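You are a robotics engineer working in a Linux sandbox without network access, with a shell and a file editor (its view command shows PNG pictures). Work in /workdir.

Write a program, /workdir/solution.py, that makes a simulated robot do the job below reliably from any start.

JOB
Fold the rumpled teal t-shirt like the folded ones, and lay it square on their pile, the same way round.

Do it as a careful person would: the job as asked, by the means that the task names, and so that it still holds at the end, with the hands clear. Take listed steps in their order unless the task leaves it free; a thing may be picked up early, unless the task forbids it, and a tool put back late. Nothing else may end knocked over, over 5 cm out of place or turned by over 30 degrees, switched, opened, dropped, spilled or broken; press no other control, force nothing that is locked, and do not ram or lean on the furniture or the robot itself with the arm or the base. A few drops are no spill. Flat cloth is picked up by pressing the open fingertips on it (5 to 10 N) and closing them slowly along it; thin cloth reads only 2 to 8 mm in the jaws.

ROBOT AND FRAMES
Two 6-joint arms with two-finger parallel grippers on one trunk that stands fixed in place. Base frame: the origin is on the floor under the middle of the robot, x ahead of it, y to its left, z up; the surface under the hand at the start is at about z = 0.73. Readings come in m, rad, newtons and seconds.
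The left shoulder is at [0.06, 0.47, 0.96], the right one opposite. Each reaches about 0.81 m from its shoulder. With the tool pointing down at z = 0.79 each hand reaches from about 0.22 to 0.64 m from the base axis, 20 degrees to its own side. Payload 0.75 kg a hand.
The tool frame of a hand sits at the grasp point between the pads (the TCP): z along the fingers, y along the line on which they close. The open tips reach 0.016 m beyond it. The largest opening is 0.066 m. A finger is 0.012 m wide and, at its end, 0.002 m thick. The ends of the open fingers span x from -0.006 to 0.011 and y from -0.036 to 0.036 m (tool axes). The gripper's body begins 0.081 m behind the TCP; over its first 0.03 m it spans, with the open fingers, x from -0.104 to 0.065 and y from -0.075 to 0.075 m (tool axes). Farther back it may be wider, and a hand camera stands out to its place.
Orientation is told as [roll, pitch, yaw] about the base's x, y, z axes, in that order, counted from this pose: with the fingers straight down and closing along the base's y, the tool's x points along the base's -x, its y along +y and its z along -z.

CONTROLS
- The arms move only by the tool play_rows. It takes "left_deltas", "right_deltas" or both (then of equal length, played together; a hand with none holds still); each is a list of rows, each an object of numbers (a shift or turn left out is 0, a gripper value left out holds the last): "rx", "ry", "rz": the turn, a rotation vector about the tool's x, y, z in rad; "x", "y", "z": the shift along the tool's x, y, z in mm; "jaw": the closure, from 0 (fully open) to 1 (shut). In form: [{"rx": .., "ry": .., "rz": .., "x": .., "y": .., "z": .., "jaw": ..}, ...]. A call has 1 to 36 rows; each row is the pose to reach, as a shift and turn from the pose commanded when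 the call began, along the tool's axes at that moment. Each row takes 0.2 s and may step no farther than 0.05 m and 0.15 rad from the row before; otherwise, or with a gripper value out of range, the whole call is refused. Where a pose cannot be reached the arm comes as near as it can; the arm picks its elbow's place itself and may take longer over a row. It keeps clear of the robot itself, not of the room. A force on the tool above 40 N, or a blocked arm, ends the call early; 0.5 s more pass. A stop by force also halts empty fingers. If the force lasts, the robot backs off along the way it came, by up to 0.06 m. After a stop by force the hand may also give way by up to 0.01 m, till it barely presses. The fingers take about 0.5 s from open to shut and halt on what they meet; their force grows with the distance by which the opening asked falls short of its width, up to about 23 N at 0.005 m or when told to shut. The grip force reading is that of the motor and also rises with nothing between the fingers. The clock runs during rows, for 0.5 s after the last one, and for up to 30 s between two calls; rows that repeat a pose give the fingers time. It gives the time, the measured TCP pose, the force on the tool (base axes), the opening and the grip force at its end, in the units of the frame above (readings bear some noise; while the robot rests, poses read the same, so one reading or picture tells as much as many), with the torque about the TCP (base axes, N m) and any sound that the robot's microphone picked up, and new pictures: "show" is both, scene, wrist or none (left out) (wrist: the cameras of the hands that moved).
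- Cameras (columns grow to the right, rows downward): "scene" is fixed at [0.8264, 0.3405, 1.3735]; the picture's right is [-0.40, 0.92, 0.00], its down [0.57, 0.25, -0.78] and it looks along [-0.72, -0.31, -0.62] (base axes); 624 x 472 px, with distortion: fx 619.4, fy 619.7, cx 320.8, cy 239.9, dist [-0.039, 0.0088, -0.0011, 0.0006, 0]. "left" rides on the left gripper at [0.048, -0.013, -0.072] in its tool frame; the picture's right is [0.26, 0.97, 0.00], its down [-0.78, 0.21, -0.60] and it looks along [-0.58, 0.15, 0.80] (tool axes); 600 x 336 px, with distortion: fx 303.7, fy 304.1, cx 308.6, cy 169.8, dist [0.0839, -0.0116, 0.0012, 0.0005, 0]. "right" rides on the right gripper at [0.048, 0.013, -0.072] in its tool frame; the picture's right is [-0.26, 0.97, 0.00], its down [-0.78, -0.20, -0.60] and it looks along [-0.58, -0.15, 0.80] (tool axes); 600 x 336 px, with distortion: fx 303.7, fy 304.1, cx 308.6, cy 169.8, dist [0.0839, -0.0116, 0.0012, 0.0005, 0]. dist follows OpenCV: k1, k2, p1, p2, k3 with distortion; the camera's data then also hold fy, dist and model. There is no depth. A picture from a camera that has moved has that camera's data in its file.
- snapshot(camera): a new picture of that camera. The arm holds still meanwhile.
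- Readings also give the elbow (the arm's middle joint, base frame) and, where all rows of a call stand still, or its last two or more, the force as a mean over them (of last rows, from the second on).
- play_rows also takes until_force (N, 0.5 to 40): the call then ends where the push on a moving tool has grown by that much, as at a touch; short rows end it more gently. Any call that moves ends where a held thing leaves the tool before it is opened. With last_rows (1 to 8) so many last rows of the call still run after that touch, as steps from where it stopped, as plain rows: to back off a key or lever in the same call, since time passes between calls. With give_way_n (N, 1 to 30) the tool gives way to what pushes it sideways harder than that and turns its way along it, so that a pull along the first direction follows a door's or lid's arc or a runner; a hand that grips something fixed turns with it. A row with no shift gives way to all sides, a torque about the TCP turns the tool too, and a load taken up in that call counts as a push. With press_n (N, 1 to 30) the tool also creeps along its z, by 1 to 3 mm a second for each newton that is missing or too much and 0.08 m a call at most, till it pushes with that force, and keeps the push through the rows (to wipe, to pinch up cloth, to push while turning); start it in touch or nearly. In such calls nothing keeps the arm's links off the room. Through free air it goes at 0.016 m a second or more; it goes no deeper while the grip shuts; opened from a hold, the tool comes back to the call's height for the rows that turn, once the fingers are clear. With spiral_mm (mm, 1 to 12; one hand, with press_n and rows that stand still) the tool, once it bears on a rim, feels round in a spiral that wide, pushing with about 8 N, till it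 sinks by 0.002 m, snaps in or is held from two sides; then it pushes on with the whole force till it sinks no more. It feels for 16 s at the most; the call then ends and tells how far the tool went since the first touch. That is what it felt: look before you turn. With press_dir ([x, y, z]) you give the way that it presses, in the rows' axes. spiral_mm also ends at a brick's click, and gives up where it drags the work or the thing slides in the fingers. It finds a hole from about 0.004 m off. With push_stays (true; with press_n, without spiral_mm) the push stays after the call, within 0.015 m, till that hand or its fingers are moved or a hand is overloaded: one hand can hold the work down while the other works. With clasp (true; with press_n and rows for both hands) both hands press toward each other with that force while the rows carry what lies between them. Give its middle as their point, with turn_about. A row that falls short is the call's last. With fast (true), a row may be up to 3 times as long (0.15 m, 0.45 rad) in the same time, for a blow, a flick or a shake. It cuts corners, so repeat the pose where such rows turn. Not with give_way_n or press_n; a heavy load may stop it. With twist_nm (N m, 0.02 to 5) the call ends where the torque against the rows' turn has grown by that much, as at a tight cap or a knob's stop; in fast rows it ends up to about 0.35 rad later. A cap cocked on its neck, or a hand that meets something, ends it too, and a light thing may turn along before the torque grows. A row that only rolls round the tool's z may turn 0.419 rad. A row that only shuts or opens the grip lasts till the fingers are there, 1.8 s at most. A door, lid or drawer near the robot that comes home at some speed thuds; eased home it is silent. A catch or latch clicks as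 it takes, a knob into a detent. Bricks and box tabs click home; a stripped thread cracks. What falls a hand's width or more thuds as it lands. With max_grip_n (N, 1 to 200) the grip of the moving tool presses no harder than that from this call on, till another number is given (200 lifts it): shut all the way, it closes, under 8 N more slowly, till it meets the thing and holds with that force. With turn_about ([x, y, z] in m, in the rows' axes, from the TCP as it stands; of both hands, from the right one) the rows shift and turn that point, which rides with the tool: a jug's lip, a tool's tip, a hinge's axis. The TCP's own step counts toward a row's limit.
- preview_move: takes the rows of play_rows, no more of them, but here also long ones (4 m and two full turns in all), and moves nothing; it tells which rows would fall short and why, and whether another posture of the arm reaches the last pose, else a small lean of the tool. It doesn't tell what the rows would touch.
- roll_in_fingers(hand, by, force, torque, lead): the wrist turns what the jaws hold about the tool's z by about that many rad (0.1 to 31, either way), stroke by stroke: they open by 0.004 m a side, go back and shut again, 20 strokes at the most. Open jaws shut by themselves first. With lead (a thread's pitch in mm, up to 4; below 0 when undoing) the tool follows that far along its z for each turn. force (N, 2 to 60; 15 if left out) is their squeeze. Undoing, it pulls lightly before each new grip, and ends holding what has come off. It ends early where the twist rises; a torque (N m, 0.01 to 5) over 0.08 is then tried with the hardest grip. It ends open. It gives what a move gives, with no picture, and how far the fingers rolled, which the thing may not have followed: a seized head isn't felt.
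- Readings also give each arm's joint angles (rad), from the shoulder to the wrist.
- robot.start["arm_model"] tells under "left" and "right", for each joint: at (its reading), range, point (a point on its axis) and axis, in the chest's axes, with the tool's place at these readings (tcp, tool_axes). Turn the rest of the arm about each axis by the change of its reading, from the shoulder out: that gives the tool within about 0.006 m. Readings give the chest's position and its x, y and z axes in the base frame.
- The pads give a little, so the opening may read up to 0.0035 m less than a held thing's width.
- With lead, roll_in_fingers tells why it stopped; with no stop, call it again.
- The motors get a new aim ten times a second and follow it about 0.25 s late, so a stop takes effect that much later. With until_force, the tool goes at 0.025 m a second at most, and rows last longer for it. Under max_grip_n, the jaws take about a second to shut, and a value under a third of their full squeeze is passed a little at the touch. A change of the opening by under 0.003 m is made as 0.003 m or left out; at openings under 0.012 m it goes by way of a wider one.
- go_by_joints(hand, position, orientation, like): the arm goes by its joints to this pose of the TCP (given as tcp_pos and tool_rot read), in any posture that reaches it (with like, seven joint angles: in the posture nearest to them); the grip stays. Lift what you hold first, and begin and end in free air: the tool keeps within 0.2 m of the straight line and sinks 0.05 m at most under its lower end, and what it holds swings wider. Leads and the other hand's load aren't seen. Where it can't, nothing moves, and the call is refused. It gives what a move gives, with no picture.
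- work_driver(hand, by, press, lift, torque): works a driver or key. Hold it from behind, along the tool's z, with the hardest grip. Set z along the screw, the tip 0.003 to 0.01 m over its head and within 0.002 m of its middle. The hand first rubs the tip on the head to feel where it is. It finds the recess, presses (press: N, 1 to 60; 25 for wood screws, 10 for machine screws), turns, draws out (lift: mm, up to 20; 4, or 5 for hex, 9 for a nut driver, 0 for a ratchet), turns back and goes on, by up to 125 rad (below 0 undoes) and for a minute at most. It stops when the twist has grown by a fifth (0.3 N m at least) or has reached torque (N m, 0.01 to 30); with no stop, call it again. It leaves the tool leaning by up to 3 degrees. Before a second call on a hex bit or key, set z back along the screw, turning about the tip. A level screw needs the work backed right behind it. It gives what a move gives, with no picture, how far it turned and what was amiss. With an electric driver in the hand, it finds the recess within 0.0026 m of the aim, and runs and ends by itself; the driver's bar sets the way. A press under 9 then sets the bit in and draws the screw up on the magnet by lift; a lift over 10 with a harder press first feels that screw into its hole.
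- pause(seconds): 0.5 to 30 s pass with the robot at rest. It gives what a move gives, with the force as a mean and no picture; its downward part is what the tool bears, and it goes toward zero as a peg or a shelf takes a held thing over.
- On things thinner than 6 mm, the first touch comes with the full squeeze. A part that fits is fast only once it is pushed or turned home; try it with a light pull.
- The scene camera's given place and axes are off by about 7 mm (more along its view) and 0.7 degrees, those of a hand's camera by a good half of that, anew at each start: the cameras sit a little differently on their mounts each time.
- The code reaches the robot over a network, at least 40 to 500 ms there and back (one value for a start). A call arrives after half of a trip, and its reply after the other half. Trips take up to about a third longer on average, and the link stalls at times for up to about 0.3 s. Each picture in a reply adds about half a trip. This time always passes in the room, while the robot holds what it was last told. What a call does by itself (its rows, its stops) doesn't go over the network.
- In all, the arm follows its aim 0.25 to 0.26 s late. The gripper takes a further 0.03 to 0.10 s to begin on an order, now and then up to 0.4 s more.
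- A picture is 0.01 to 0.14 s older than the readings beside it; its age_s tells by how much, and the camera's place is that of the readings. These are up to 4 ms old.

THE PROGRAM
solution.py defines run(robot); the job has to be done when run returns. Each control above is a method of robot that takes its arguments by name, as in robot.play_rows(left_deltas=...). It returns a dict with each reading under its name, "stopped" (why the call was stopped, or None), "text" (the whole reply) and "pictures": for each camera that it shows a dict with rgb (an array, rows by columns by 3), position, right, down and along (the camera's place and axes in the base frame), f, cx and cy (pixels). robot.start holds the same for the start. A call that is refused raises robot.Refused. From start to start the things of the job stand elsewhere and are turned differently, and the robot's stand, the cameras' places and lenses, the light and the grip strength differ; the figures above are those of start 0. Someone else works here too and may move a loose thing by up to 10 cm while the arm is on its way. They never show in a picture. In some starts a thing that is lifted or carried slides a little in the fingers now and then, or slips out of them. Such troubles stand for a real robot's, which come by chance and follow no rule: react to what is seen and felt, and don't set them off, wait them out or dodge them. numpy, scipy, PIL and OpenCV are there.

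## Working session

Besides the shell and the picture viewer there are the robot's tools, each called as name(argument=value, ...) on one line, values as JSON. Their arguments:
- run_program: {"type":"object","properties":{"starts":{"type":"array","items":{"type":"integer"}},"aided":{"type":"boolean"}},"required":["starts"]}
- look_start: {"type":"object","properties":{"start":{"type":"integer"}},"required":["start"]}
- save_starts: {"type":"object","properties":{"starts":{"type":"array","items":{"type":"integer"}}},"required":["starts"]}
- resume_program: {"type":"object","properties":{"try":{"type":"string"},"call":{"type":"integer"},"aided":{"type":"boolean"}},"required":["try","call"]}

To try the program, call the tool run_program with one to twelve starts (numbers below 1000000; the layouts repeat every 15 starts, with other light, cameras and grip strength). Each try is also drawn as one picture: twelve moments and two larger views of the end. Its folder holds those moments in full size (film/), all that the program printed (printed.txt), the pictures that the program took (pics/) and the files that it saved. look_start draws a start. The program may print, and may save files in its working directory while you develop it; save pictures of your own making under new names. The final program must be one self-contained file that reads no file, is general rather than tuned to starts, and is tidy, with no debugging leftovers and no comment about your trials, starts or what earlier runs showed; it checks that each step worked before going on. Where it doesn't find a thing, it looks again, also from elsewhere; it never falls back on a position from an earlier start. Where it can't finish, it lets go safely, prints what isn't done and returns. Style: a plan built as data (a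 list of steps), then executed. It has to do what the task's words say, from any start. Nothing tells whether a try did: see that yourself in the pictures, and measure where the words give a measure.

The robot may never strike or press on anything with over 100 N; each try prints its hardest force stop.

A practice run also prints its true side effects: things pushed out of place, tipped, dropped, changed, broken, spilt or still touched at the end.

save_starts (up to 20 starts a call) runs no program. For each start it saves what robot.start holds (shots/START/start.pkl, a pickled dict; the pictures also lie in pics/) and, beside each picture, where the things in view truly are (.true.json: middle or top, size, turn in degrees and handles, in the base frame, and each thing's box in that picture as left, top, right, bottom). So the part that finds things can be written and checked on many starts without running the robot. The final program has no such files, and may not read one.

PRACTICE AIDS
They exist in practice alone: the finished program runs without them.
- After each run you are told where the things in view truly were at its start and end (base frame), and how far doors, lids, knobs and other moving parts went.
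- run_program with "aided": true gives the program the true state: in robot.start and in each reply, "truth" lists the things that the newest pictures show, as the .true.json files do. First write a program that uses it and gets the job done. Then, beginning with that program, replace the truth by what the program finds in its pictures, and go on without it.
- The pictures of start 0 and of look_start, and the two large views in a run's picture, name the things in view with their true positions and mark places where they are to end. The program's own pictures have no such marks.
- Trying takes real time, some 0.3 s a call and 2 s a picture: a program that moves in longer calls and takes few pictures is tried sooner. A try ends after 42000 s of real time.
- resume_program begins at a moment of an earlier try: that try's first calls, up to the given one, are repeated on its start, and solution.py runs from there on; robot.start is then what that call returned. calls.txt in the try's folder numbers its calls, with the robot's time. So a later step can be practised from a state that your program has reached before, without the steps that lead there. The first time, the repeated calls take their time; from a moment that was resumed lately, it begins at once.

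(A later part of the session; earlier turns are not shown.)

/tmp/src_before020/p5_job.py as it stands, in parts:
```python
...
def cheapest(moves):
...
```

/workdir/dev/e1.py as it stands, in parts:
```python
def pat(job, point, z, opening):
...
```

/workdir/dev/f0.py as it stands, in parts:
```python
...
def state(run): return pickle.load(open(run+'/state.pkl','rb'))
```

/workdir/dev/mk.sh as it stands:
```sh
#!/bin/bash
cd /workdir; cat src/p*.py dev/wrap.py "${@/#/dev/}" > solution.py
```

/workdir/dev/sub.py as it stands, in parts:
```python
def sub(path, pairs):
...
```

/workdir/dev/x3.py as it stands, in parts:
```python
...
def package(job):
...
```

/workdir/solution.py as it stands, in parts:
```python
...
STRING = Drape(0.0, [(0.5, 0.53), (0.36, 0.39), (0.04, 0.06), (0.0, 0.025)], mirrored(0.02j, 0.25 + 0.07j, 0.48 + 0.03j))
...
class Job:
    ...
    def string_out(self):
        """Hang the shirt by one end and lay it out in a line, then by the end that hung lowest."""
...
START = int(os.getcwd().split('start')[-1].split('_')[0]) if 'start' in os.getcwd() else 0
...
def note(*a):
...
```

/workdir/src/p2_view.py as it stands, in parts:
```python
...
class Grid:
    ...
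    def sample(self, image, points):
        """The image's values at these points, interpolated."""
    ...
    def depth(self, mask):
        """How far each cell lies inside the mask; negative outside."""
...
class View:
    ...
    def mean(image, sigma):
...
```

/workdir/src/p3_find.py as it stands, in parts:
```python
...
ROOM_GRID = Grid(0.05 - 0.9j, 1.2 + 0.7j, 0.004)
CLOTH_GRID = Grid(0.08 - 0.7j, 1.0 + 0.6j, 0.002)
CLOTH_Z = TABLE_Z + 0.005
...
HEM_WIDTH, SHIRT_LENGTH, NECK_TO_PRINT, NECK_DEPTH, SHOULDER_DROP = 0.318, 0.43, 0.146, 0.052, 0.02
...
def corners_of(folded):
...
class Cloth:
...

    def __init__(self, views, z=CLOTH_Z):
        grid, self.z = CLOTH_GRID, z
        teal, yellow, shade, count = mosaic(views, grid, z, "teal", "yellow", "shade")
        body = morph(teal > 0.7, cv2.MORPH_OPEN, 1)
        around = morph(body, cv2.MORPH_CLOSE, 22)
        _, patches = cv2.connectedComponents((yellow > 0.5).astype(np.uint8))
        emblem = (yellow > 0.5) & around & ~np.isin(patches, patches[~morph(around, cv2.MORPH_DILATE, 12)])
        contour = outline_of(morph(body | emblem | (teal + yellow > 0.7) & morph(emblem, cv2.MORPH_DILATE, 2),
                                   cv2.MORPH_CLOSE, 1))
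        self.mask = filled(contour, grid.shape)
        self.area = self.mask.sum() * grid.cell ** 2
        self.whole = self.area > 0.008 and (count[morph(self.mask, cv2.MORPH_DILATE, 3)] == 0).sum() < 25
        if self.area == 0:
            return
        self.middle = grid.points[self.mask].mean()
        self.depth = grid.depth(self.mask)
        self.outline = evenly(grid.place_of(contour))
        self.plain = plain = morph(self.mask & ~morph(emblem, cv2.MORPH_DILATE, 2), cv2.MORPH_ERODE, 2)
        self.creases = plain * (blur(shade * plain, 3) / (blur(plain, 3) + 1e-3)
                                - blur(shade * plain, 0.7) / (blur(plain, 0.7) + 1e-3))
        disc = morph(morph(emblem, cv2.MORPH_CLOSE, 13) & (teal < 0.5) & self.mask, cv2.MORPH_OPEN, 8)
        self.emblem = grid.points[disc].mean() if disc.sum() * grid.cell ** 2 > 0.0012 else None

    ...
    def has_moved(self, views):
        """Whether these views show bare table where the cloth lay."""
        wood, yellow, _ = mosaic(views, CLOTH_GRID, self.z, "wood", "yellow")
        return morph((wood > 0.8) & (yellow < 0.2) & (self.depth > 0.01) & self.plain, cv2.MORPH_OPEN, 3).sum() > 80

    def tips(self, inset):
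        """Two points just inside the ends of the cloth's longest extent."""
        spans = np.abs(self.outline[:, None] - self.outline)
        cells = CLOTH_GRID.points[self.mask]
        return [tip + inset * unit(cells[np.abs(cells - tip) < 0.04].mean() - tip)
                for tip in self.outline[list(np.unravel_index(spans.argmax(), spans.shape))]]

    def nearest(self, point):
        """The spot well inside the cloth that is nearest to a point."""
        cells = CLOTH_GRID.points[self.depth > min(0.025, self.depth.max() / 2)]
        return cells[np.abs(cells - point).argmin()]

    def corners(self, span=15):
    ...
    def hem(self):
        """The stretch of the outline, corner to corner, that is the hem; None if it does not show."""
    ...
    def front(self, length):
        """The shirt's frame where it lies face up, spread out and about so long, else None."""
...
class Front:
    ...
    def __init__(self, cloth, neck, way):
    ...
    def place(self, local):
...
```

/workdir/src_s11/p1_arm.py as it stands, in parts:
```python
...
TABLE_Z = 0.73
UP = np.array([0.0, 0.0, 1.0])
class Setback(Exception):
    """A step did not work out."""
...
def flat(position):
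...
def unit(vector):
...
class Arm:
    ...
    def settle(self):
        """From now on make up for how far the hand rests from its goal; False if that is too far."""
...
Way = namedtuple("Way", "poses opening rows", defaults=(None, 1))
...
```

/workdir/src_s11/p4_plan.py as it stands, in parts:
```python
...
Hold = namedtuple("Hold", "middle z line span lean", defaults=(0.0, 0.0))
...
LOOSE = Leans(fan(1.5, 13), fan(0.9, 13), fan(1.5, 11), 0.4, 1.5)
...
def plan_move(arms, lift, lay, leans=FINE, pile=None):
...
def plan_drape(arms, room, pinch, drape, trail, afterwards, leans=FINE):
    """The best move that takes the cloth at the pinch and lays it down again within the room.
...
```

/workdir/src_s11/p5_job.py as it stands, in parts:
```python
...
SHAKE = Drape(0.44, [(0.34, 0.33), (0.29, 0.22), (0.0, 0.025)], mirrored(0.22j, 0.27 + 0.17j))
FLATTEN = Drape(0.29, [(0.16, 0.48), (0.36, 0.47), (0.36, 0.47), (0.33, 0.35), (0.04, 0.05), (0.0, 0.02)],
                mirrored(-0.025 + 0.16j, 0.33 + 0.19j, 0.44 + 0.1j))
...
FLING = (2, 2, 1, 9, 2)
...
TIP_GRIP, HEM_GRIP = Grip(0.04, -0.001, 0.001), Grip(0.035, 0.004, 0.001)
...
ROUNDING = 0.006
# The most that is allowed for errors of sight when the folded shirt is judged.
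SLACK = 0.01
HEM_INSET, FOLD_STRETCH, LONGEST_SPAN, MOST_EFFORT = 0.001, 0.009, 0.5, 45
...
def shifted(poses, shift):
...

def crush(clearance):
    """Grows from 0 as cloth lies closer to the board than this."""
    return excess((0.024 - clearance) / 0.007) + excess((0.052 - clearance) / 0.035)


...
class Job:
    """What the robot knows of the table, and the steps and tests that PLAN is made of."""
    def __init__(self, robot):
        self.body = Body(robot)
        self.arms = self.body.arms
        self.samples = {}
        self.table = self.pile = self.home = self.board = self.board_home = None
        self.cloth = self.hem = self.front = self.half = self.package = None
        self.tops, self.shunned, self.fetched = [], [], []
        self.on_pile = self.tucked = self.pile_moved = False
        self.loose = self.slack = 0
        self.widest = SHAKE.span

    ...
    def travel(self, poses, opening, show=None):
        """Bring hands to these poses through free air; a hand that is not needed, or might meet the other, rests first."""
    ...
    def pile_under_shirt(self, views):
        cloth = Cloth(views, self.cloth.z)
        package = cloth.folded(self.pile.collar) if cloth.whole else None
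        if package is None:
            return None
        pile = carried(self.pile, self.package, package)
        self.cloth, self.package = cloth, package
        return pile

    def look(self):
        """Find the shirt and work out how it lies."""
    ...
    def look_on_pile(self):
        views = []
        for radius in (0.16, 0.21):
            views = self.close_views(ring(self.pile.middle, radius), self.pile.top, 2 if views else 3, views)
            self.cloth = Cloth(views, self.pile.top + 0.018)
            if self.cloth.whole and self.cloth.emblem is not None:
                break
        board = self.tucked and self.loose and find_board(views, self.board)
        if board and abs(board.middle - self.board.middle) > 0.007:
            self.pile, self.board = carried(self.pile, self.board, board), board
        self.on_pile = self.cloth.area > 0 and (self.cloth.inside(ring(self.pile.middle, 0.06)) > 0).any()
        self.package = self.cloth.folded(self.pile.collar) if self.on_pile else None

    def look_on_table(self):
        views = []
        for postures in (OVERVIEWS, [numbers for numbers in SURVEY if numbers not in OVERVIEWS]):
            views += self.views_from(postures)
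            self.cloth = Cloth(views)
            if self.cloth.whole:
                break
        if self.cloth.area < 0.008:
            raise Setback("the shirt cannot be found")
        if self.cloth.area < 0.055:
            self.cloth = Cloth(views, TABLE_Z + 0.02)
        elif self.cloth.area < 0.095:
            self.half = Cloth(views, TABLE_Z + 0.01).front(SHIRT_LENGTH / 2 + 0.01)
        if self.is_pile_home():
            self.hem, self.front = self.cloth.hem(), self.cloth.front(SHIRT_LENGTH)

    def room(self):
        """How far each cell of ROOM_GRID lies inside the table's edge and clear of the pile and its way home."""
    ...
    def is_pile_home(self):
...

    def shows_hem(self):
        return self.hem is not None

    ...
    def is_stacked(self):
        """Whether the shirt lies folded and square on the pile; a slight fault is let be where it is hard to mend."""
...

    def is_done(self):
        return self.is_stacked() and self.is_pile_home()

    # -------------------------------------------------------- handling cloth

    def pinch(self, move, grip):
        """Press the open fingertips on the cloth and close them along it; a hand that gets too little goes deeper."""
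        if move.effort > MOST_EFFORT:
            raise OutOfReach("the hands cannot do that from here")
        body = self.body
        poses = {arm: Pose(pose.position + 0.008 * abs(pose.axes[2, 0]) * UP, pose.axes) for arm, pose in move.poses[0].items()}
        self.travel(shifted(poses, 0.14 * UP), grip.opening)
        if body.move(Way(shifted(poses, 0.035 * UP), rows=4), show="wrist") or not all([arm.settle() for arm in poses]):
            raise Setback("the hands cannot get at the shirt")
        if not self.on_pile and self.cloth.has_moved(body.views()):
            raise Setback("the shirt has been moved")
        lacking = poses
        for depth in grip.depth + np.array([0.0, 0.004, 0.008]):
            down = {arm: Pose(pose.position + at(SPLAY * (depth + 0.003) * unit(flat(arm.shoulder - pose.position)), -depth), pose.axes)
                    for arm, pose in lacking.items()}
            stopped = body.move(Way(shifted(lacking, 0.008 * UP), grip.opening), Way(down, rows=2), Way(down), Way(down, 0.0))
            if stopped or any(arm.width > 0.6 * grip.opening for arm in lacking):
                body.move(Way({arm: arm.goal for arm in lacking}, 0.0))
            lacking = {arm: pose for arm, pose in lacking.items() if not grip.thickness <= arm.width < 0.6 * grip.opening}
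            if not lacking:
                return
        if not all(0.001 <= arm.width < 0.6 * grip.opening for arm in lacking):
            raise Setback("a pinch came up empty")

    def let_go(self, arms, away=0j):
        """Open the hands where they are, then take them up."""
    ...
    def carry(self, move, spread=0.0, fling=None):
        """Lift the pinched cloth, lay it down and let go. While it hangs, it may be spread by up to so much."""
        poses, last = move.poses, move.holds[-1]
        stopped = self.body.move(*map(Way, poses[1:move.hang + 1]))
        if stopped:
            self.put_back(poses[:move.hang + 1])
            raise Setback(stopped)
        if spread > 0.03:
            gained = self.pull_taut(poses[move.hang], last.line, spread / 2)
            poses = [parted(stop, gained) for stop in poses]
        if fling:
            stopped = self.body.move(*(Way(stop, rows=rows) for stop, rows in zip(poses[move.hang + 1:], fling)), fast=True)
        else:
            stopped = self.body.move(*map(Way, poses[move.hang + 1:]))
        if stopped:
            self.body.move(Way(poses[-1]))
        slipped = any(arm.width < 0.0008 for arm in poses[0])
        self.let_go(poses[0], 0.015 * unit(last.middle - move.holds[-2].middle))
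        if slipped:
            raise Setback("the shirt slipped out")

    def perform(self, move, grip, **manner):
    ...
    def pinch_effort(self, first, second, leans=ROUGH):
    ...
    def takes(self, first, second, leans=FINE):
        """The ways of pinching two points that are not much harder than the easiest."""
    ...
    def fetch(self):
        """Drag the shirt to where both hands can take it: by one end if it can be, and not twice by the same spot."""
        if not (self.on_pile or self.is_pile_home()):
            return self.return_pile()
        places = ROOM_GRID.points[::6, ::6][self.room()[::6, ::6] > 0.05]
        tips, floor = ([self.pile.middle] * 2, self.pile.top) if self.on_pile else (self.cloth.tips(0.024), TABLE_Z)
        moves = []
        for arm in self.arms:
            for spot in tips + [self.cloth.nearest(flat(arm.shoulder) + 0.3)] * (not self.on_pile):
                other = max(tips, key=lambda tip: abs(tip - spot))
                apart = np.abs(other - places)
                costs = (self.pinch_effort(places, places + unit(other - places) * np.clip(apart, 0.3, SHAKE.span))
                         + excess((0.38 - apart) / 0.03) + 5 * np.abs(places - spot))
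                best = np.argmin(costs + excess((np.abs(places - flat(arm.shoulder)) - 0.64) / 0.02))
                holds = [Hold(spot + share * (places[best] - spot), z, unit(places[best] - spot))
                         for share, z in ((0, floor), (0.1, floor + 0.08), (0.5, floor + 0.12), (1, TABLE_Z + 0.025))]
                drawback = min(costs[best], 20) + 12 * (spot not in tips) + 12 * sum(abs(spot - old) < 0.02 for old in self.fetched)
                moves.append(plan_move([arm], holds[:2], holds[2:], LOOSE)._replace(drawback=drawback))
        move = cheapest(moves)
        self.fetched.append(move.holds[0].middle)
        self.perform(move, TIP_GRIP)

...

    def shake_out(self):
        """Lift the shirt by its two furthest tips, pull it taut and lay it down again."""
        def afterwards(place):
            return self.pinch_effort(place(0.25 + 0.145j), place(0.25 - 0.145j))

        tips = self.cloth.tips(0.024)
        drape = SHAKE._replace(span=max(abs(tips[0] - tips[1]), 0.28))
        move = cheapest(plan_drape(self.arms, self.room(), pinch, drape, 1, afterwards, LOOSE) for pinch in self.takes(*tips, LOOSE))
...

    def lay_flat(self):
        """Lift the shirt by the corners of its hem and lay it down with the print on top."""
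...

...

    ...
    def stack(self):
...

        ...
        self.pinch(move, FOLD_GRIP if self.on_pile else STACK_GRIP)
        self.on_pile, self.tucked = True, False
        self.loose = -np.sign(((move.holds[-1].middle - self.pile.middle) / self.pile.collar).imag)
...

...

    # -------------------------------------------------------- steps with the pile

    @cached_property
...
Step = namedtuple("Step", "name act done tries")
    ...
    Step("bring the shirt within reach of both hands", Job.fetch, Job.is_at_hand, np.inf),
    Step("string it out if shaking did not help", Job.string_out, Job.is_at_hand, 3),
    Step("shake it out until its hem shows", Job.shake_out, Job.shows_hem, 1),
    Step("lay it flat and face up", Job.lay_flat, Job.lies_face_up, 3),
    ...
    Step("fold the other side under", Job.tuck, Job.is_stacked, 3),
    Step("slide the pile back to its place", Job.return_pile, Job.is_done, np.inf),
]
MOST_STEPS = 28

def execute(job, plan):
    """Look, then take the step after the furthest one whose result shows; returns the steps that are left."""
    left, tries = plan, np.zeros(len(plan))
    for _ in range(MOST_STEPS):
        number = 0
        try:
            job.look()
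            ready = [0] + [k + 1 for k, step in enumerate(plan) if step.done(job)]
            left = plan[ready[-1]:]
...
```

```bash
cd /workdir; cat > /tmp/ed.py <<'EOF'
exec(open('/workdir/dev/sub.py').read())
sub('p3_find.py',[
("""    def __init__(self, views, z=CLOTH_Z):
""","""    def __init__(self, views, table, z=CLOTH_Z):
"""),
("""        if self.area == 0:
            return
""","""        self.firm = self.mask & (ROOM_GRID.sample(table, grid.points) > 0.012)
        if self.area == 0:
            return
"""),
("""(yellow < 0.2) & (self.depth > 0.01) & self.plain, cv2""","""(yellow < 0.2) & (self.depth > 0.01) & self.plain & self.firm, cv2"""),
('''    def tips(self, inset):
        """Two points just inside the ends of the cloth's longest extent."""
        spans = np.abs(self.outline[:, None] - self.outline)
        cells = CLOTH_GRID.points[self.mask]
        return [tip + inset * unit(cells[np.abs(cells - tip) < 0.04].mean() - tip)
                for tip in self.outline[list(np.unravel_index(spans.argmax(), spans.shape))]]

    def nearest(self, point):
        """The spot well inside the cloth that is nearest to a point."""
        cells = CLOTH_GRID.points[self.depth > min(0.025, self.depth.max() / 2)]
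        return cells[np.abs(cells - point).argmin()]
''','''    def nearest(self, point, depth=0.0):
        """The spot nearest to a point that lies this deep inside the cloth and has the table under it."""
        cells = CLOTH_GRID.points[self.firm & (self.depth > min(depth, self.depth[self.firm].max() / 2))]
        return cells[np.abs(cells - point).argmin()]

    def within(self, tip, inset):
        """The spot at which to pinch a tip of the outline."""
        cells = CLOTH_GRID.points[self.mask]
        return self.nearest(tip + inset * unit(cells[np.abs(cells - tip) < 0.04].mean() - tip))

    def tips(self, inset):
        """Two spots just inside the ends of the cloth's longest extent."""
        spans = np.abs(self.outline[:, None] - self.outline)
        return [self.within(tip, inset) for tip in self.outline[list(np.unravel_index(spans.argmax(), spans.shape))]]

    def neighbours(self, inset):
        """A spot in the corner that lies furthest from the line through the tips, and one in the tip nearer to it."""
        tips = self.tips(inset)
        corner = self.outline[np.abs(((self.outline - tips[0]) / unit(tips[1] - tips[0])).imag).argmax()]
        return self.within(corner, inset), min(tips, key=lambda tip: abs(tip - corner))
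'''),
])
sub('p5_job.py',[
("cloth = Cloth(views, self.cloth.z)","cloth = Cloth(views, self.table, self.cloth.z)"),
("Cloth(views, self.pile.top + 0.018)","Cloth(views, self.table, self.pile.top + 0.018)"),
("""            self.cloth = Cloth(views)
""","""            self.cloth = Cloth(views, self.table)
"""),
("""        if self.cloth.area < 0.008:
            raise Setback("the shirt cannot be found")
        if self.cloth.area < 0.055:
            self.cloth = Cloth(views, TABLE_Z + 0.02)
        elif self.cloth.area < 0.095:
            self.half = Cloth(views, TABLE_Z + 0.01).front(SHIRT_LENGTH / 2 + 0.01)
        if self.is_pile_home():
            self.hem, self.front = self.cloth.hem(), self.cloth.front(SHIRT_LENGTH)
""","""        if self.cloth.area < SPREAD_AREA:
            self.cloth = Cloth(views, self.table, TABLE_Z + 0.02)
        elif self.cloth.area < FLAT_AREA:
            self.half = Cloth(views, self.table, TABLE_Z + 0.01).front(SHIRT_LENGTH / 2 + 0.01)
        if self.cloth.firm.sum() * CLOTH_GRID.cell ** 2 < 0.004:
            raise Setback("the shirt cannot be found on the table")
        if self.is_spread():
            self.hem, self.front = self.cloth.hem(), self.cloth.front(SHIRT_LENGTH)
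"""),
("""    def shows_hem(self):
""","""    def is_spread(self):
        return not self.on_pile and self.is_pile_home() and self.cloth.area > SPREAD_AREA

    def shows_hem(self):
"""),
("""    def is_done(self):
        return self.is_stacked() and self.is_pile_home()
""","""    def is_patted(self):
        return self.patted and self.is_stacked()

    def is_done(self):
        return self.is_patted() and self.is_pile_home()
"""),
("self.on_pile = self.tucked = self.pile_moved = False","self.on_pile = self.tucked = self.patted = self.pile_moved = False"),
("self.on_pile, self.tucked = True, False","self.on_pile, self.tucked, self.patted = True, False, False"),
("self.cloth.nearest(flat(arm.shoulder) + 0.3)","self.cloth.nearest(flat(arm.shoulder) + 0.3, 0.025)"),
("""# The most that is allowed for errors""","""# The least area that the shirt covers when it is spread out, and when it lies in a single layer.
SPREAD_AREA, FLAT_AREA = 0.055, 0.095
# The most that is allowed for errors"""),
('''    def shake_out(self):
''','''    def turn_out(self):
        """Lift the shirt by two neighbouring corners and lay it down again, so that what lay folded under falls out."""
        def afterwards(place):
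            return sum(self.pinch_effort(place(0.14j * side), place(0.3 + 0.14j * side)) for side in (1, -1)) / 4

        corners = self.cloth.neighbours(0.022)
        drape = FLATTEN._replace(span=max(abs(corners[0] - corners[1]) - 0.015, 0.22))
        move = cheapest(plan_drape(self.arms, self.room(), pinch, drape, 1, afterwards, LOOSE) for pinch in self.takes(*corners, LOOSE))
        self.perform(move, TIP_GRIP, spread=0.34 - drape.span, fling=FLING)

    def shake_out(self):
'''),
('''    # -------------------------------------------------------- steps with the pile
''','''    def pat(self):
        """Press down the two corners at which the folds lie thickest, with whichever hand gets there more easily."""
        self.patted, z = True, self.pile.top + 0.006
        inner = self.package._replace(width=self.package.width - 0.06, length=self.package.length - 0.05)
        for point in corners_of(inner)[2:]:
            move = cheapest(plan_move([arm], [Hold(point, z, line)], [Hold(point, z + 0.09, line)], LOOSE, self.pile)
                            for arm in self.arms for line in self.pile.collar * np.array([1, 1j]))
            if move.effort < MOST_EFFORT / 2:
                poses = move.poses[0]
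                self.approach(poses, 0.02, 0.055)
                self.body.move(Way(poses, rows=5), Way(poses, rows=3))
                self.body.move(Way(shifted(poses, 0.04 * UP), rows=4), Way(shifted(poses, 0.14 * UP)))

    # -------------------------------------------------------- steps with the pile
'''),
('''    def pinch(self, move, grip):
''','''    def approach(self, poses, opening, height, show=None):
        """Come down to this height above the poses, and note how far off the hands come to rest."""
        self.travel(shifted(poses, 0.14 * UP), opening)
        if self.body.move(Way(shifted(poses, height * UP), rows=4), show=show) or not all([arm.settle() for arm in poses]):
            raise Setback("the hands cannot get at the shirt")

    def pinch(self, move, grip):
'''),
('''        self.travel(shifted(poses, 0.14 * UP), grip.opening)
        if body.move(Way(shifted(poses, 0.035 * UP), rows=4), show="wrist") or not all([arm.settle() for arm in poses]):
            raise Setback("the hands cannot get at the shirt")
''','''        self.approach(poses, grip.opening, 0.035, "wrist")
'''),
('''    Step("string it out if shaking did not help", Job.string_out, Job.is_at_hand, 3),
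''','''    Step("string it out if nothing else helped", Job.string_out, Job.is_spread, 3),
    Step("lift it by another side if shaking did not help", Job.turn_out, Job.is_at_hand, 2),
'''),
('''    Step("slide the pile back''','''    Step("pat it flat", Job.pat, Job.is_patted, np.inf),
    Step("slide the pile back'''),
("MOST_STEPS = 28","MOST_STEPS, MOST_LOOKS = 32, 3"),
('''    left, tries = plan, np.zeros(len(plan))
    for _ in range(MOST_STEPS):
        number = 0
        try:
            job.look()
''','''    left, tries, looks = plan, np.zeros(len(plan)), 0
    for _ in range(MOST_STEPS):
        number, looks = 0, looks + 1
        if looks > MOST_LOOKS:
            break
        try:
            job.look()
            looks = 0
'''),
])
EOF
python /tmp/ed.py; cat >> dev/f0.py <<'EOF'
if 'table' in Cloth.__init__.__code__.co_varnames[:3]:
    _Cloth=Cloth
    def Cloth(views,z=CLOTH_Z): return _Cloth(views,np.ones(ROOM_GRID.shape),z)
EOF
cat dev/g1.sh; cat dev/g1.py | head -80
```

```text
cd /workdir
(OUT=a python dev/g1.py $1 $2 $3 $4 > /tmp/a.txt 2>&1 &  OUT=b python dev/g1.py $5 $6 $7 $8 > /tmp/b.txt 2>&1; wait); cat /tmp/a.txt /tmp/b.txt | grep -v "^   BAD" | cut -c1-600; python -c "
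import cv2,numpy as np
cv2.imwrite('/workdir/viz/a.png',np.vstack([cv2.imread('/workdir/viz/a.png'),cv2.imread('/workdir/viz/b.png')]))"
# synthetic pipeline through the planner
exec(open('/workdir/dev/f0.py').read())
sys.path.insert(0,'/workdir/dev'); from dry import Fake
def synth(poly,emblem=None,z=0.735):
    c=Cloth.__new__(Cloth); g=CLOTH_GRID; i=(np.array(poly)-g.low)/g.cell
    m=cv2.fillPoly(np.zeros(g.shape,np.uint8),[np.round(np.stack([i.imag,i.real],1)).astype(np.int32)],1)>0
    c.mask=m; c.area=m.sum()*4e-6; c.whole=True; c.middle=g.points[m].mean(); c.depth=g.depth(m); c.outline=evenly(g.place_of(outline_of(m))); c.emblem=emblem; c.z=z
    return c
Cloth.has_moved=lambda s,v:False
def shirt(hem,way,cut=0):
    h=np.array([cut+0.159j,0.29+0.159j,0.27+0.21j,0.34+0.24j,0.395+0.15j,0.43+0.055j,0.42])-cut
    return hem+way*np.r_[h,h.conj()[::-1]]
T=[]; FS=first_slide
if os.environ.get('SL'): SLANTS=np.radians(eval(os.environ['SL']))
R=[r for r in runs('011') if len(sys.argv)<2 or r[-3:] in sys.argv[1:]]
for r in R:
    log,arms,views=load(r); S=state(r); V=views(4,5,6)
    f=Fake(globals(),log[0]); job=Job(f); job.table=S['table']; job.pile=job.home=Folded(*S['pile']); job.board=job.board_home=Folded(job.pile.middle+job.pile.collar*(0.005+0.005j),job.pile.collar,0.21,0.25,0.738); job.views_from(OVERVIEWS[-1:])
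    for a in job.arms: a.walls=far_edges(job.table)
    job.cloth=Cloth(V,0.75); t0=time.time(); job.rim_reach; print('rim %.0fs '%(time.time()-t0),end='')
    t=Tile(V,0.52-0.08j,0.52,0.73,380,r[-3:]); t.line(ROOM_GRID.place_of(outline_of(job.room()>0)),(255,255,255),True)
    M=[]; P=job.pinch; CA=job.carry
    def perform(move,*a,**k): M.append(move); print('  %.1f+%.0f'%(move.effort,move.drawback),'(%.0fs)'%(time.time()-t0),end=''); P(move._replace(effort=0),*a,**k)
    def carry(*a,**k): CA(*a,**k); job.views_from(OVERVIEWS)
    job.pinch=perform; job.carry=carry; print(r[-3:],'eff %.1f'%job.pinch_effort(*job.cloth.tips(0.024),LOOSE),end='')
    def frame():
        h,p=M[-1].holds[-1],M[-1].holds[-2]; return h.middle,unit(p.middle-h.middle),h.line
    def setf(hem,way,cut=0,col=(0,0,255)):
        p=shirt(hem,way,cut); job.cloth=synth(p,hem+way*(0.284-cut)); t.line(p,col,True); return Front(job.cloth,hem+way*(0.43-cut),way)
    if not job.is_at_hand():
        t0=time.time(); tips=job.cloth.tips(0.024); job.fetch(); a,b=M[-1].holds[0].middle,M[-1].holds[-1].middle; t.line([a,b],(0,255,255)); o=max(tips,key=lambda p:abs(p-a))
        if abs(o-b)>0.44: o=b+0.44*unit(o-b)
        job.cloth=synth([b,(o+b)/2+0.2j*(o-b),o,(o+b)/2-0.2j*(o-b)])
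    t0=time.time(); job.shake_out(); m,a,l=frame(); t.line(m+a*np.array([0.22j,-0.22j,0.25-0.16j,0.25+0.16j]),(0,0,0),True)
    job.hem=m+a*np.array([0.25-0.159j,0.25+0.159j]); job.cloth.emblem=None
    t0=time.time(); job.lay_flat(); m,a,l=frame(); job.front=setf(m,a)
    t0=time.time(); job.halve(); m,a,l=frame(); job.half=setf(m-0.02*a,a,0.2,(0,255,0)); t.dot([flat(tip_of(x,M[-1].holds[-1])) for x in job.arms],(0,255,0))
    rnd=np.random.default_rng(1); SL=job.slide; last=[None]
    def slide(sl,mv):
        e=sl.board
        last[0]=e._replace(middle=e.middle+0.004*complex(*rnd.normal(size=2)),collar=e.collar*np.exp(0.04j*rnd.normal())); t.line(mv.holds,(255,0,255) if job.on_pile else (255,255,0))
        print(' [%s%.0f%s %.2f,%.2f %.0f]'%('PD'[sl.touch is DRAG]+next(iter(mv.poses[0])).name[0],mv.effort,'*'*len(job.shunned),e.middle.real,e.middle.imag,np.degrees(np.angle(e.collar))),end=''); job.shunned.clear(); SL(sl,mv)
    def measure(near):
        if last[0]: job.pile,job.board=carried(job.pile,job.board,last[0]),last[0]
        job.views_from(OVERVIEWS[-1:])
    NS=job.next_slide
    def ns(goal,gain=0,cloth=()):
        if gain: print(' <%.0f %.2f,%.2f %.0f>'%(gain,goal.middle.real,goal.middle.imag,np.degrees(np.angle(goal.collar))),end='')
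        return NS(goal,gain,cloth)
    job.next_slide=ns
    job.slide=slide; job.measure_pile=measure; print('\n    ',end='')
    job.draw_pile(); st=job.pile; t.line(box(st),(0,128,255),True); t.line([st.middle,st.middle+0.1*st.collar],(0,128,255))
    print(' clear %.3f'%beyond(st,job.cloth.outline).min(),end='')
    t0=time.time(); job.stack()
    for arm,col in zip(job.arms,((255,0,0),(0,0,255))): t.dot([flat(tip_of(arm,M[-1].holds[k])) for k in (0,-1)],col)
    h=M[-1].holds[-1]; side=int(np.sign(((h.middle-st.middle)/st.collar).imag)); job.loose=-side
    job.cloth=synth(shirt(st.middle+st.collar*(-0.116+0.038j*side),st.collar,0.2),st.middle+st.collar*(-0.03+0.038j*side)); job.on_pile=True; t0=time.time(); job.tuck(); job.cloth=synth(box(st._replace(width=0.185,length=0.22)),st.middle+st.collar*-0.03); job.package=job.cloth.folded(st.collar*np.exp(0.01j))._replace(collar=st.collar*np.exp(0.1j)); job.stack()
    print('\n    ',end=''); job.return_pile(); print(' home',job.is_pile_home(),'%.3f'%abs(job.board.middle-job.board_home.middle),end=''); print('  bad',f.bad,'t',round(f.t),'mem',__import__('resource').getrusage(0).ru_maxrss//1024,flush=True); T.append(t)
sheet(T,4,os.environ.get('OUT','a'))
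```

```bash
cd /workdir; cat > /tmp/ed.py <<'EOF'
exec(open('/workdir/dev/sub.py').read())
sub('p5_job.py',[
("""        self.patted, z = True, self.pile.top + 0.006
""","""        self.patted, self.slack, z = True, max(self.slack, SLACK / 2), self.pile.top + 0.006
"""),
("""        stopped = self.body.move(*map(Way, poses[1:move.hang + 1]))
        if stopped:
""","""        stopped = self.body.move(*map(Way, poses[1:move.hang + 1])) or slipped(poses[0])
        if stopped:
"""),
("""        slipped = any(arm.width < 0.0008 for arm in poses[0])
        self.let_go(poses[0], 0.015 * unit(last.middle - move.holds[-2].middle))
        if slipped:
            raise Setback("the shirt slipped out")
""","""        lost = slipped(poses[0])
        self.let_go(poses[0], 0.015 * unit(last.middle - move.holds[-2].middle))
        if lost:
            raise Setback(lost)
"""),
('''def crush(clearance):
''','''def slipped(arms):
    return "the shirt slipped out" if any(arm.width < 0.0008 for arm in arms) else None


def crush(clearance):
'''),
])
EOF
python /tmp/ed.py
sed -i 's/c=Cloth.__new__(Cloth)/c=_Cloth.__new__(_Cloth)/; s/c.mask=m; c.area/c.mask=c.firm=m; c.area/; s/^Cloth.has_moved/_Cloth.has_moved/; s/job.cloth.emblem=None$/job.cloth.emblem=None; hem=job.hem; job.cloth=synth(m+a*np.array([0.22j,-0.22j,0.25-0.16j,0.2+0.14j])); t0=time.time(); job.turn_out(); job.hem=hem/; s/; job.stack()$/; job.pat(); job.stack()/' dev/g1.py; sed -i 's/t0=time.time(); job.pat(); job.stack()/t0=time.time(); job.stack()/' dev/g1.py; time bash dev/g1.sh 105 106 107 108 109 110 111 112
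```

```text
rim 4s 105 eff 2.6  3.2+5 (4s)  5.3+77 (14s)  2.0+0 (6s)  2.5+10 (25s)
     <1790 0.54,-0.14 110> [Dr2 0.63,-0.21 50] <624 0.54,-0.14 110> [Pr1 0.73,-0.23 81] <805 0.54,-0.14 110> [Dr4 0.60,-0.19 107] <80 0.54,-0.14 110> [Dr1 0.54,-0.15 110] clear 0.034  2.7+1 (2s)  2.1+0 (1s)  38.5+2 (2s)   BAD row left 0 [ 0.584 -0.044  0.808] [-0.78  1.22  0.52  0.04  0.65 -0.06] 0.598

     [Pr1 0.63,-0.15 89] [Pr3 0.75,-0.22 81] [Dr1 0.65,-0.19 52] [Pr4 0.76,-0.23 51] home True 0.010  bad 15 t 377 mem 378
rim 3s 106 eff 0.4  0.7+0 (3s)  4.3+51 (5s)  1.1+0 (5s)  0.5+4 (21s)
     <529 0.44,-0.20 -47> [Dr1 0.38,-0.26 -18] <64 0.44,-0.20 -47> [Dl2 0.43,-0.20 -40] clear 0.030  3.8+0 (1s)  0.4+0 (1s)  6.4+1 (2s)
     [Pl2 0.40,-0.26 -18] [Pr1 0.43,-0.36 -2] home True 0.006  bad 0 t 283 mem 404
rim 3s 107 eff 0.1  0.3+0 (3s)  338.5+56 (5s)   BAD row left 2 [ 0.321 -0.215  0.809] [-1.23  1.22  0.52  0.13  0.66 -0.19] 0.598
Traceback (most recent call last):
  File "/workdir/dev/g1.py", line 35, in <module>
    job.hem=m+a*np.array([0.25-0.159j,0.25+0.159j]); job.cloth.emblem=None; hem=job.hem; job.cloth=synth(m+a*np.array([0.22j,-0.22j,0.25-0.16j,0.2+0.14j])); t0=time.time(); job.turn_out(); job.hem=hem
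                                                                                                                                                                             ~~~~~~~~~~~~^^
  File "<string>", line 1638, in turn_out
  File "<string>", line 1578, in perform
  File "/workdir/dev/g1.py", line 23, in perform
    def perform(move,*a,**k): M.append(move); print('  %.1f+%.0f'%(move.effort,move.drawback),'(%.0fs)'%(time.time()-t0),end=''); P(move._replace(effort=0),*a,**k)
                                                                                                                                  ~^^^^^^^^^^^^^^^^^^^^^^^^^^^^^^^^
  File "<string>", line 1516, in pinch
  File "<string>", line 1508, in approach
Setback: the hands cannot get at the shirt
rim 4s 109 eff 1.0  1.4+7 (4s)  88.6+51 (6s)   BAD row left 2 [ 0.339 -0.209  0.808] [-1.16  1.22  0.52 -0.1   0.65  0.15] 0.598
  2.0+0 (6s)  2.4+22 (25s)
     <3535 0.40,-0.12 -14> [Dr1 0.64,-0.34 34] <2066 0.40,-0.12 -14> [Dr1 0.51,-0.27 17] <473 0.40,-0.12 -14> [Dr1 0.41,-0.16 -2] <4 0.40,-0.12 -14> [Dl1 0.39,-0.12 -10] clear 0.042  2.8+4 (1s)  3.3+0 (0s)  31.5+5 (1s)
     [Dl2 0.50,-0.03 -6] [Pl4 0.56,-0.14 14] [Pr2 0.66,-0.23 30] [Pr1 0.77,-0.32 44] [Pr2 0.80,-0.34 49] home True 0.012  bad 8 t 391 mem 378
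rim 2s 110 eff 0.2  0.5+0 (3s)  338.5+55 (6s)   BAD row left 2 [ 0.321 -0.215  0.809] [-1.23  1.22  0.52  0.13  0.66 -0.19] 0.598
Traceback (most recent call last):
  File "/workdir/dev/g1.py", line 35, in <module>
    job.hem=m+a*np.array([0.25-0.159j,0.25+0.159j]); job.cloth.emblem=None; hem=job.hem; job.cloth=synth(m+a*np.array([0.22j,-0.22j,0.25-0.16j,0.2+0.14j])); t0=time.time(); job.turn_out(); job.hem=hem
                                                                                                                                                                             ~~~~~~~~~~~~^^
  File "<string>", line 1638, in turn_out
  File "<string>", line 1578, in perform
  File "/workdir/dev/g1.py", line 23, in perform
    def perform(move,*a,**k): M.append(move); print('  %.1f+%.0f'%(move.effort,move.drawback),'(%.0fs)'%(time.time()-t0),end=''); P(move._replace(effort=0),*a,**k)
                                                                                                                                  ~^^^^^^^^^^^^^^^^^^^^^^^^^^^^^^^^
  File "<string>", line 1516, in pinch
  File "<string>", line 1508, in approach
Setback: the hands cannot get at the shirtTraceback (most recent call last):
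  File "<string>", line 3, in <module>
    cv2.imwrite('/workdir/viz/a.png',np.vstack([cv2.imread('/workdir/viz/a.png'),cv2.imread('/workdir/viz/b.png')]))
                                     ~~~~~~~~~^^^^^^^^^^^^^^^^^^^^^^^^^^^^^^^^^^^^^^^^^^^^^^^^^^^^^^^^^^^^^^^^^^^^^
    return _nx.concatenate(arrs, 0, dtype=dtype, casting=casting)
           ~~~~~~~~~~~~~~~^^^^^^^^^^^^^^^^^^^^^^^^^^^^^^^^^^^^^^^
ValueError: all the input array dimensions except for the concatenation axis must match exactly, but along dimension 1, the array at index 0 has size 1600 and the array at index 1 has size 1520

real	2m14.727s
user	3m15.222s
sys	0m9.388s
```

```bash
cd /workdir; cat > /tmp/ed.py <<'EOF'
exec(open('/workdir/dev/sub.py').read())
s=open('/workdir/src/p5_job.py').read()
a=s.index('    def turn_out(self):'); b=s.index('    def lay_flat(self):')
s=s[:a]+'''    def shake(self, first, second, drape, widest):
        """Lift the shirt by two spots, pull it taut and lay it down again."""
        def afterwards(place):
            return self.pinch_effort(place(0.25 + 0.145j), place(0.25 - 0.145j))

        drape = drape._replace(span=max(abs(first - second), 0.28))
        move = cheapest(plan_drape(self.arms, self.room(), pinch, drape, 1, afterwards, LOOSE)
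                        for pinch in self.takes(first, second, LOOSE))
        self.perform(move, TIP_GRIP, spread=widest - drape.span)

    def turn_out(self):
        """Shake the shirt by another pair of corners, and so high that what lies folded under falls out."""
        self.shake(*self.cloth.other_tips(0.024), SHAKE._replace(way=[(0.34, 0.43)] + SHAKE.way), SHAKE.span)

    def shake_out(self):
        self.shake(*self.cloth.tips(0.024), SHAKE, self.widest)

'''+s[b:]
s=s.replace("lift it by another side if shaking did not help","shake it by other corners if the first pair did not help")
open('/workdir/src/p5_job.py','w').write(s)
sub('p3_find.py',[('''    def neighbours(self, inset):
        """A spot in the corner that lies furthest from the line through the tips, and one in the tip nearer to it."""
''','''    def other_tips(self, inset):
        """A spot in the corner that lies furthest from the line through the tips, and one in the tip across from it."""
'''),("return self.within(corner, inset), min(tips,","return self.within(corner, inset), max(tips,")])
EOF
python /tmp/ed.py; sed -i 's/0.25-0.16j,0.2+0.14j\]/0.27-0.1j,0.15+0.1j]/' dev/g1.py; time bash dev/g1.sh 105 106 107 108 109 110 111 112 2>&1 | grep -E "^rim|Error|Setback|home" | cut -c1-150
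```

```text
rim 5s 105 eff 2.6  3.2+5 (4s)  3.0+4 (5s)  2.0+0 (7s)  2.5+10 (25s)
     [Pr1 0.63,-0.15 89] [Pr3 0.75,-0.22 81] [Dr1 0.65,-0.19 52] [Pr4 0.76,-0.23 51] home True 0.010  bad 15 t 375 mem 378
rim 3s 106 eff 0.4  0.7+0 (3s)  0.6+0 (4s)  1.1+0 (6s)  0.5+4 (22s)
     [Pl2 0.40,-0.26 -18] [Pr1 0.43,-0.36 -2] home True 0.006  bad 0 t 279 mem 406
rim 3s 107 eff 0.1  0.3+0 (3s)  0.4+0 (4s)  1.1+0 (5s)  0.8+7 (21s)
     [Pl4 0.41,-0.29 -20] [Pr1 0.38,-0.42 2] [Pr1 0.37,-0.50 1] home True 0.015  bad 0 t 367 mem 409
rim 3s 108 eff 0.1  0.4+0 (3s)  0.4+0 (4s)  1.1+0 (5s)  0.8+8 (22s)
     [Pl4 0.40,-0.29 -15] [Pr1 0.39,-0.41 -20] [Pr1 0.41,-0.52 0] home True 0.005  bad 0 t 314 mem 413
rim 5s 109 eff 1.0  1.4+7 (4s)  0.8+7 (5s)  2.0+0 (8s)  2.4+22 (26s)
     [Dl2 0.50,-0.03 -6] [Pl4 0.56,-0.14 14] [Pr2 0.66,-0.23 30] [Pr1 0.77,-0.32 44] [Pr2 0.80,-0.34 49] home True 0.012  bad 0 t 387 mem 378
rim 3s 110 eff 0.2  0.5+0 (3s)  0.4+0 (4s)  1.1+0 (6s)  0.8+7 (23s)
     [Pl2 0.41,-0.27 -18] [Pr1 0.43,-0.38 2] [Pr1 0.39,-0.51 3] home True 0.001  bad 0 t 331 mem 401
rim 3s 111 eff 0.0  0.2+0 (3s)  0.3+0 (4s)  1.1+0 (5s)  1.0+7 (20s)
     [Pl4 0.39,-0.30 -21] [Pr1 0.38,-0.44 -3] [Pr1 0.38,-0.51 -4] home True 0.002  bad 0 t 315 mem 410
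rim 4s 112 eff 5.3  5.9+8 (4s)  0.8+7 (3s)  1.6+0 (6s)  3.9+22 (24s)
     [Pl5 0.46,-0.22 5] [Pr1 0.61,-0.25 6] [Pr1 0.66,-0.34 35] [Pr1 0.77,-0.38 49] home True 0.006  bad 0 t 372 mem 418
real	3m52.976s
user	6m44.691s
sys	0m17.290s
```

```bash
cd /workdir; cat > dev/e8.py <<'EOF'
LIMIT = 110
FAULT = {1088: 'turn', 1005: 'turn', 1003: 'turn', 1094: 'string', 1028: 'string', 1084: 'string', 1029: 'lay_flat', 1024: 'shake_out', 1079: 'stack', 1096: 'halve', 1080: 'tuck'}
def EXTRA():
    global PLAN
    fault = FAULT.get(START); state = dict(n=0); note('FAULT', fault)
    if fault == 'turn':
        look = Job.look
        def look3(job):
            look(job)
            if job.hem is not None and not state['n']: state['n'] = 1; job.hem = None; note('  HIDE HEM')
        Job.look = look3
    elif fault == 'string':
        act = Job.shake_out
        def first(job):
            if not state['n']: state['n'] = 1; note('  STRING'); job.string_out(); job.look()
            act(job)
        PLAN = [s._replace(act=first) if s.name == 'shake_out' else s for s in PLAN]
    elif fault:
        carry = Job.carry
        def carry2(job, move, *a, **k):
            if job.body.robot.tag == fault and not state['n']:
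                state['n'] = 1; inner = job.body.move; arm = job.arms[START % 2]
                def once(*ways, **o):
                    job.body.move = inner; r = inner(*ways, **o); note('  DROP', arm.name)
                    inner(Way({arm: arm.goal}, 0.025, 2), Way({arm: arm.goal}, 0.025, 5)); inner(Way({arm: arm.goal}, 0.0, 4), Way({arm: arm.goal}, 0.0, 2))
                    return r
                job.body.move = once
            carry(job, move, *a, **k)
        Job.carry = carry2
EOF
bash dev/mk.sh x7.py y.py e8.py; python -c "import ast;ast.parse(open('solution.py').read())"; rm -rf src_s12; cp -r src src_s12
```

```text
(no output)
```

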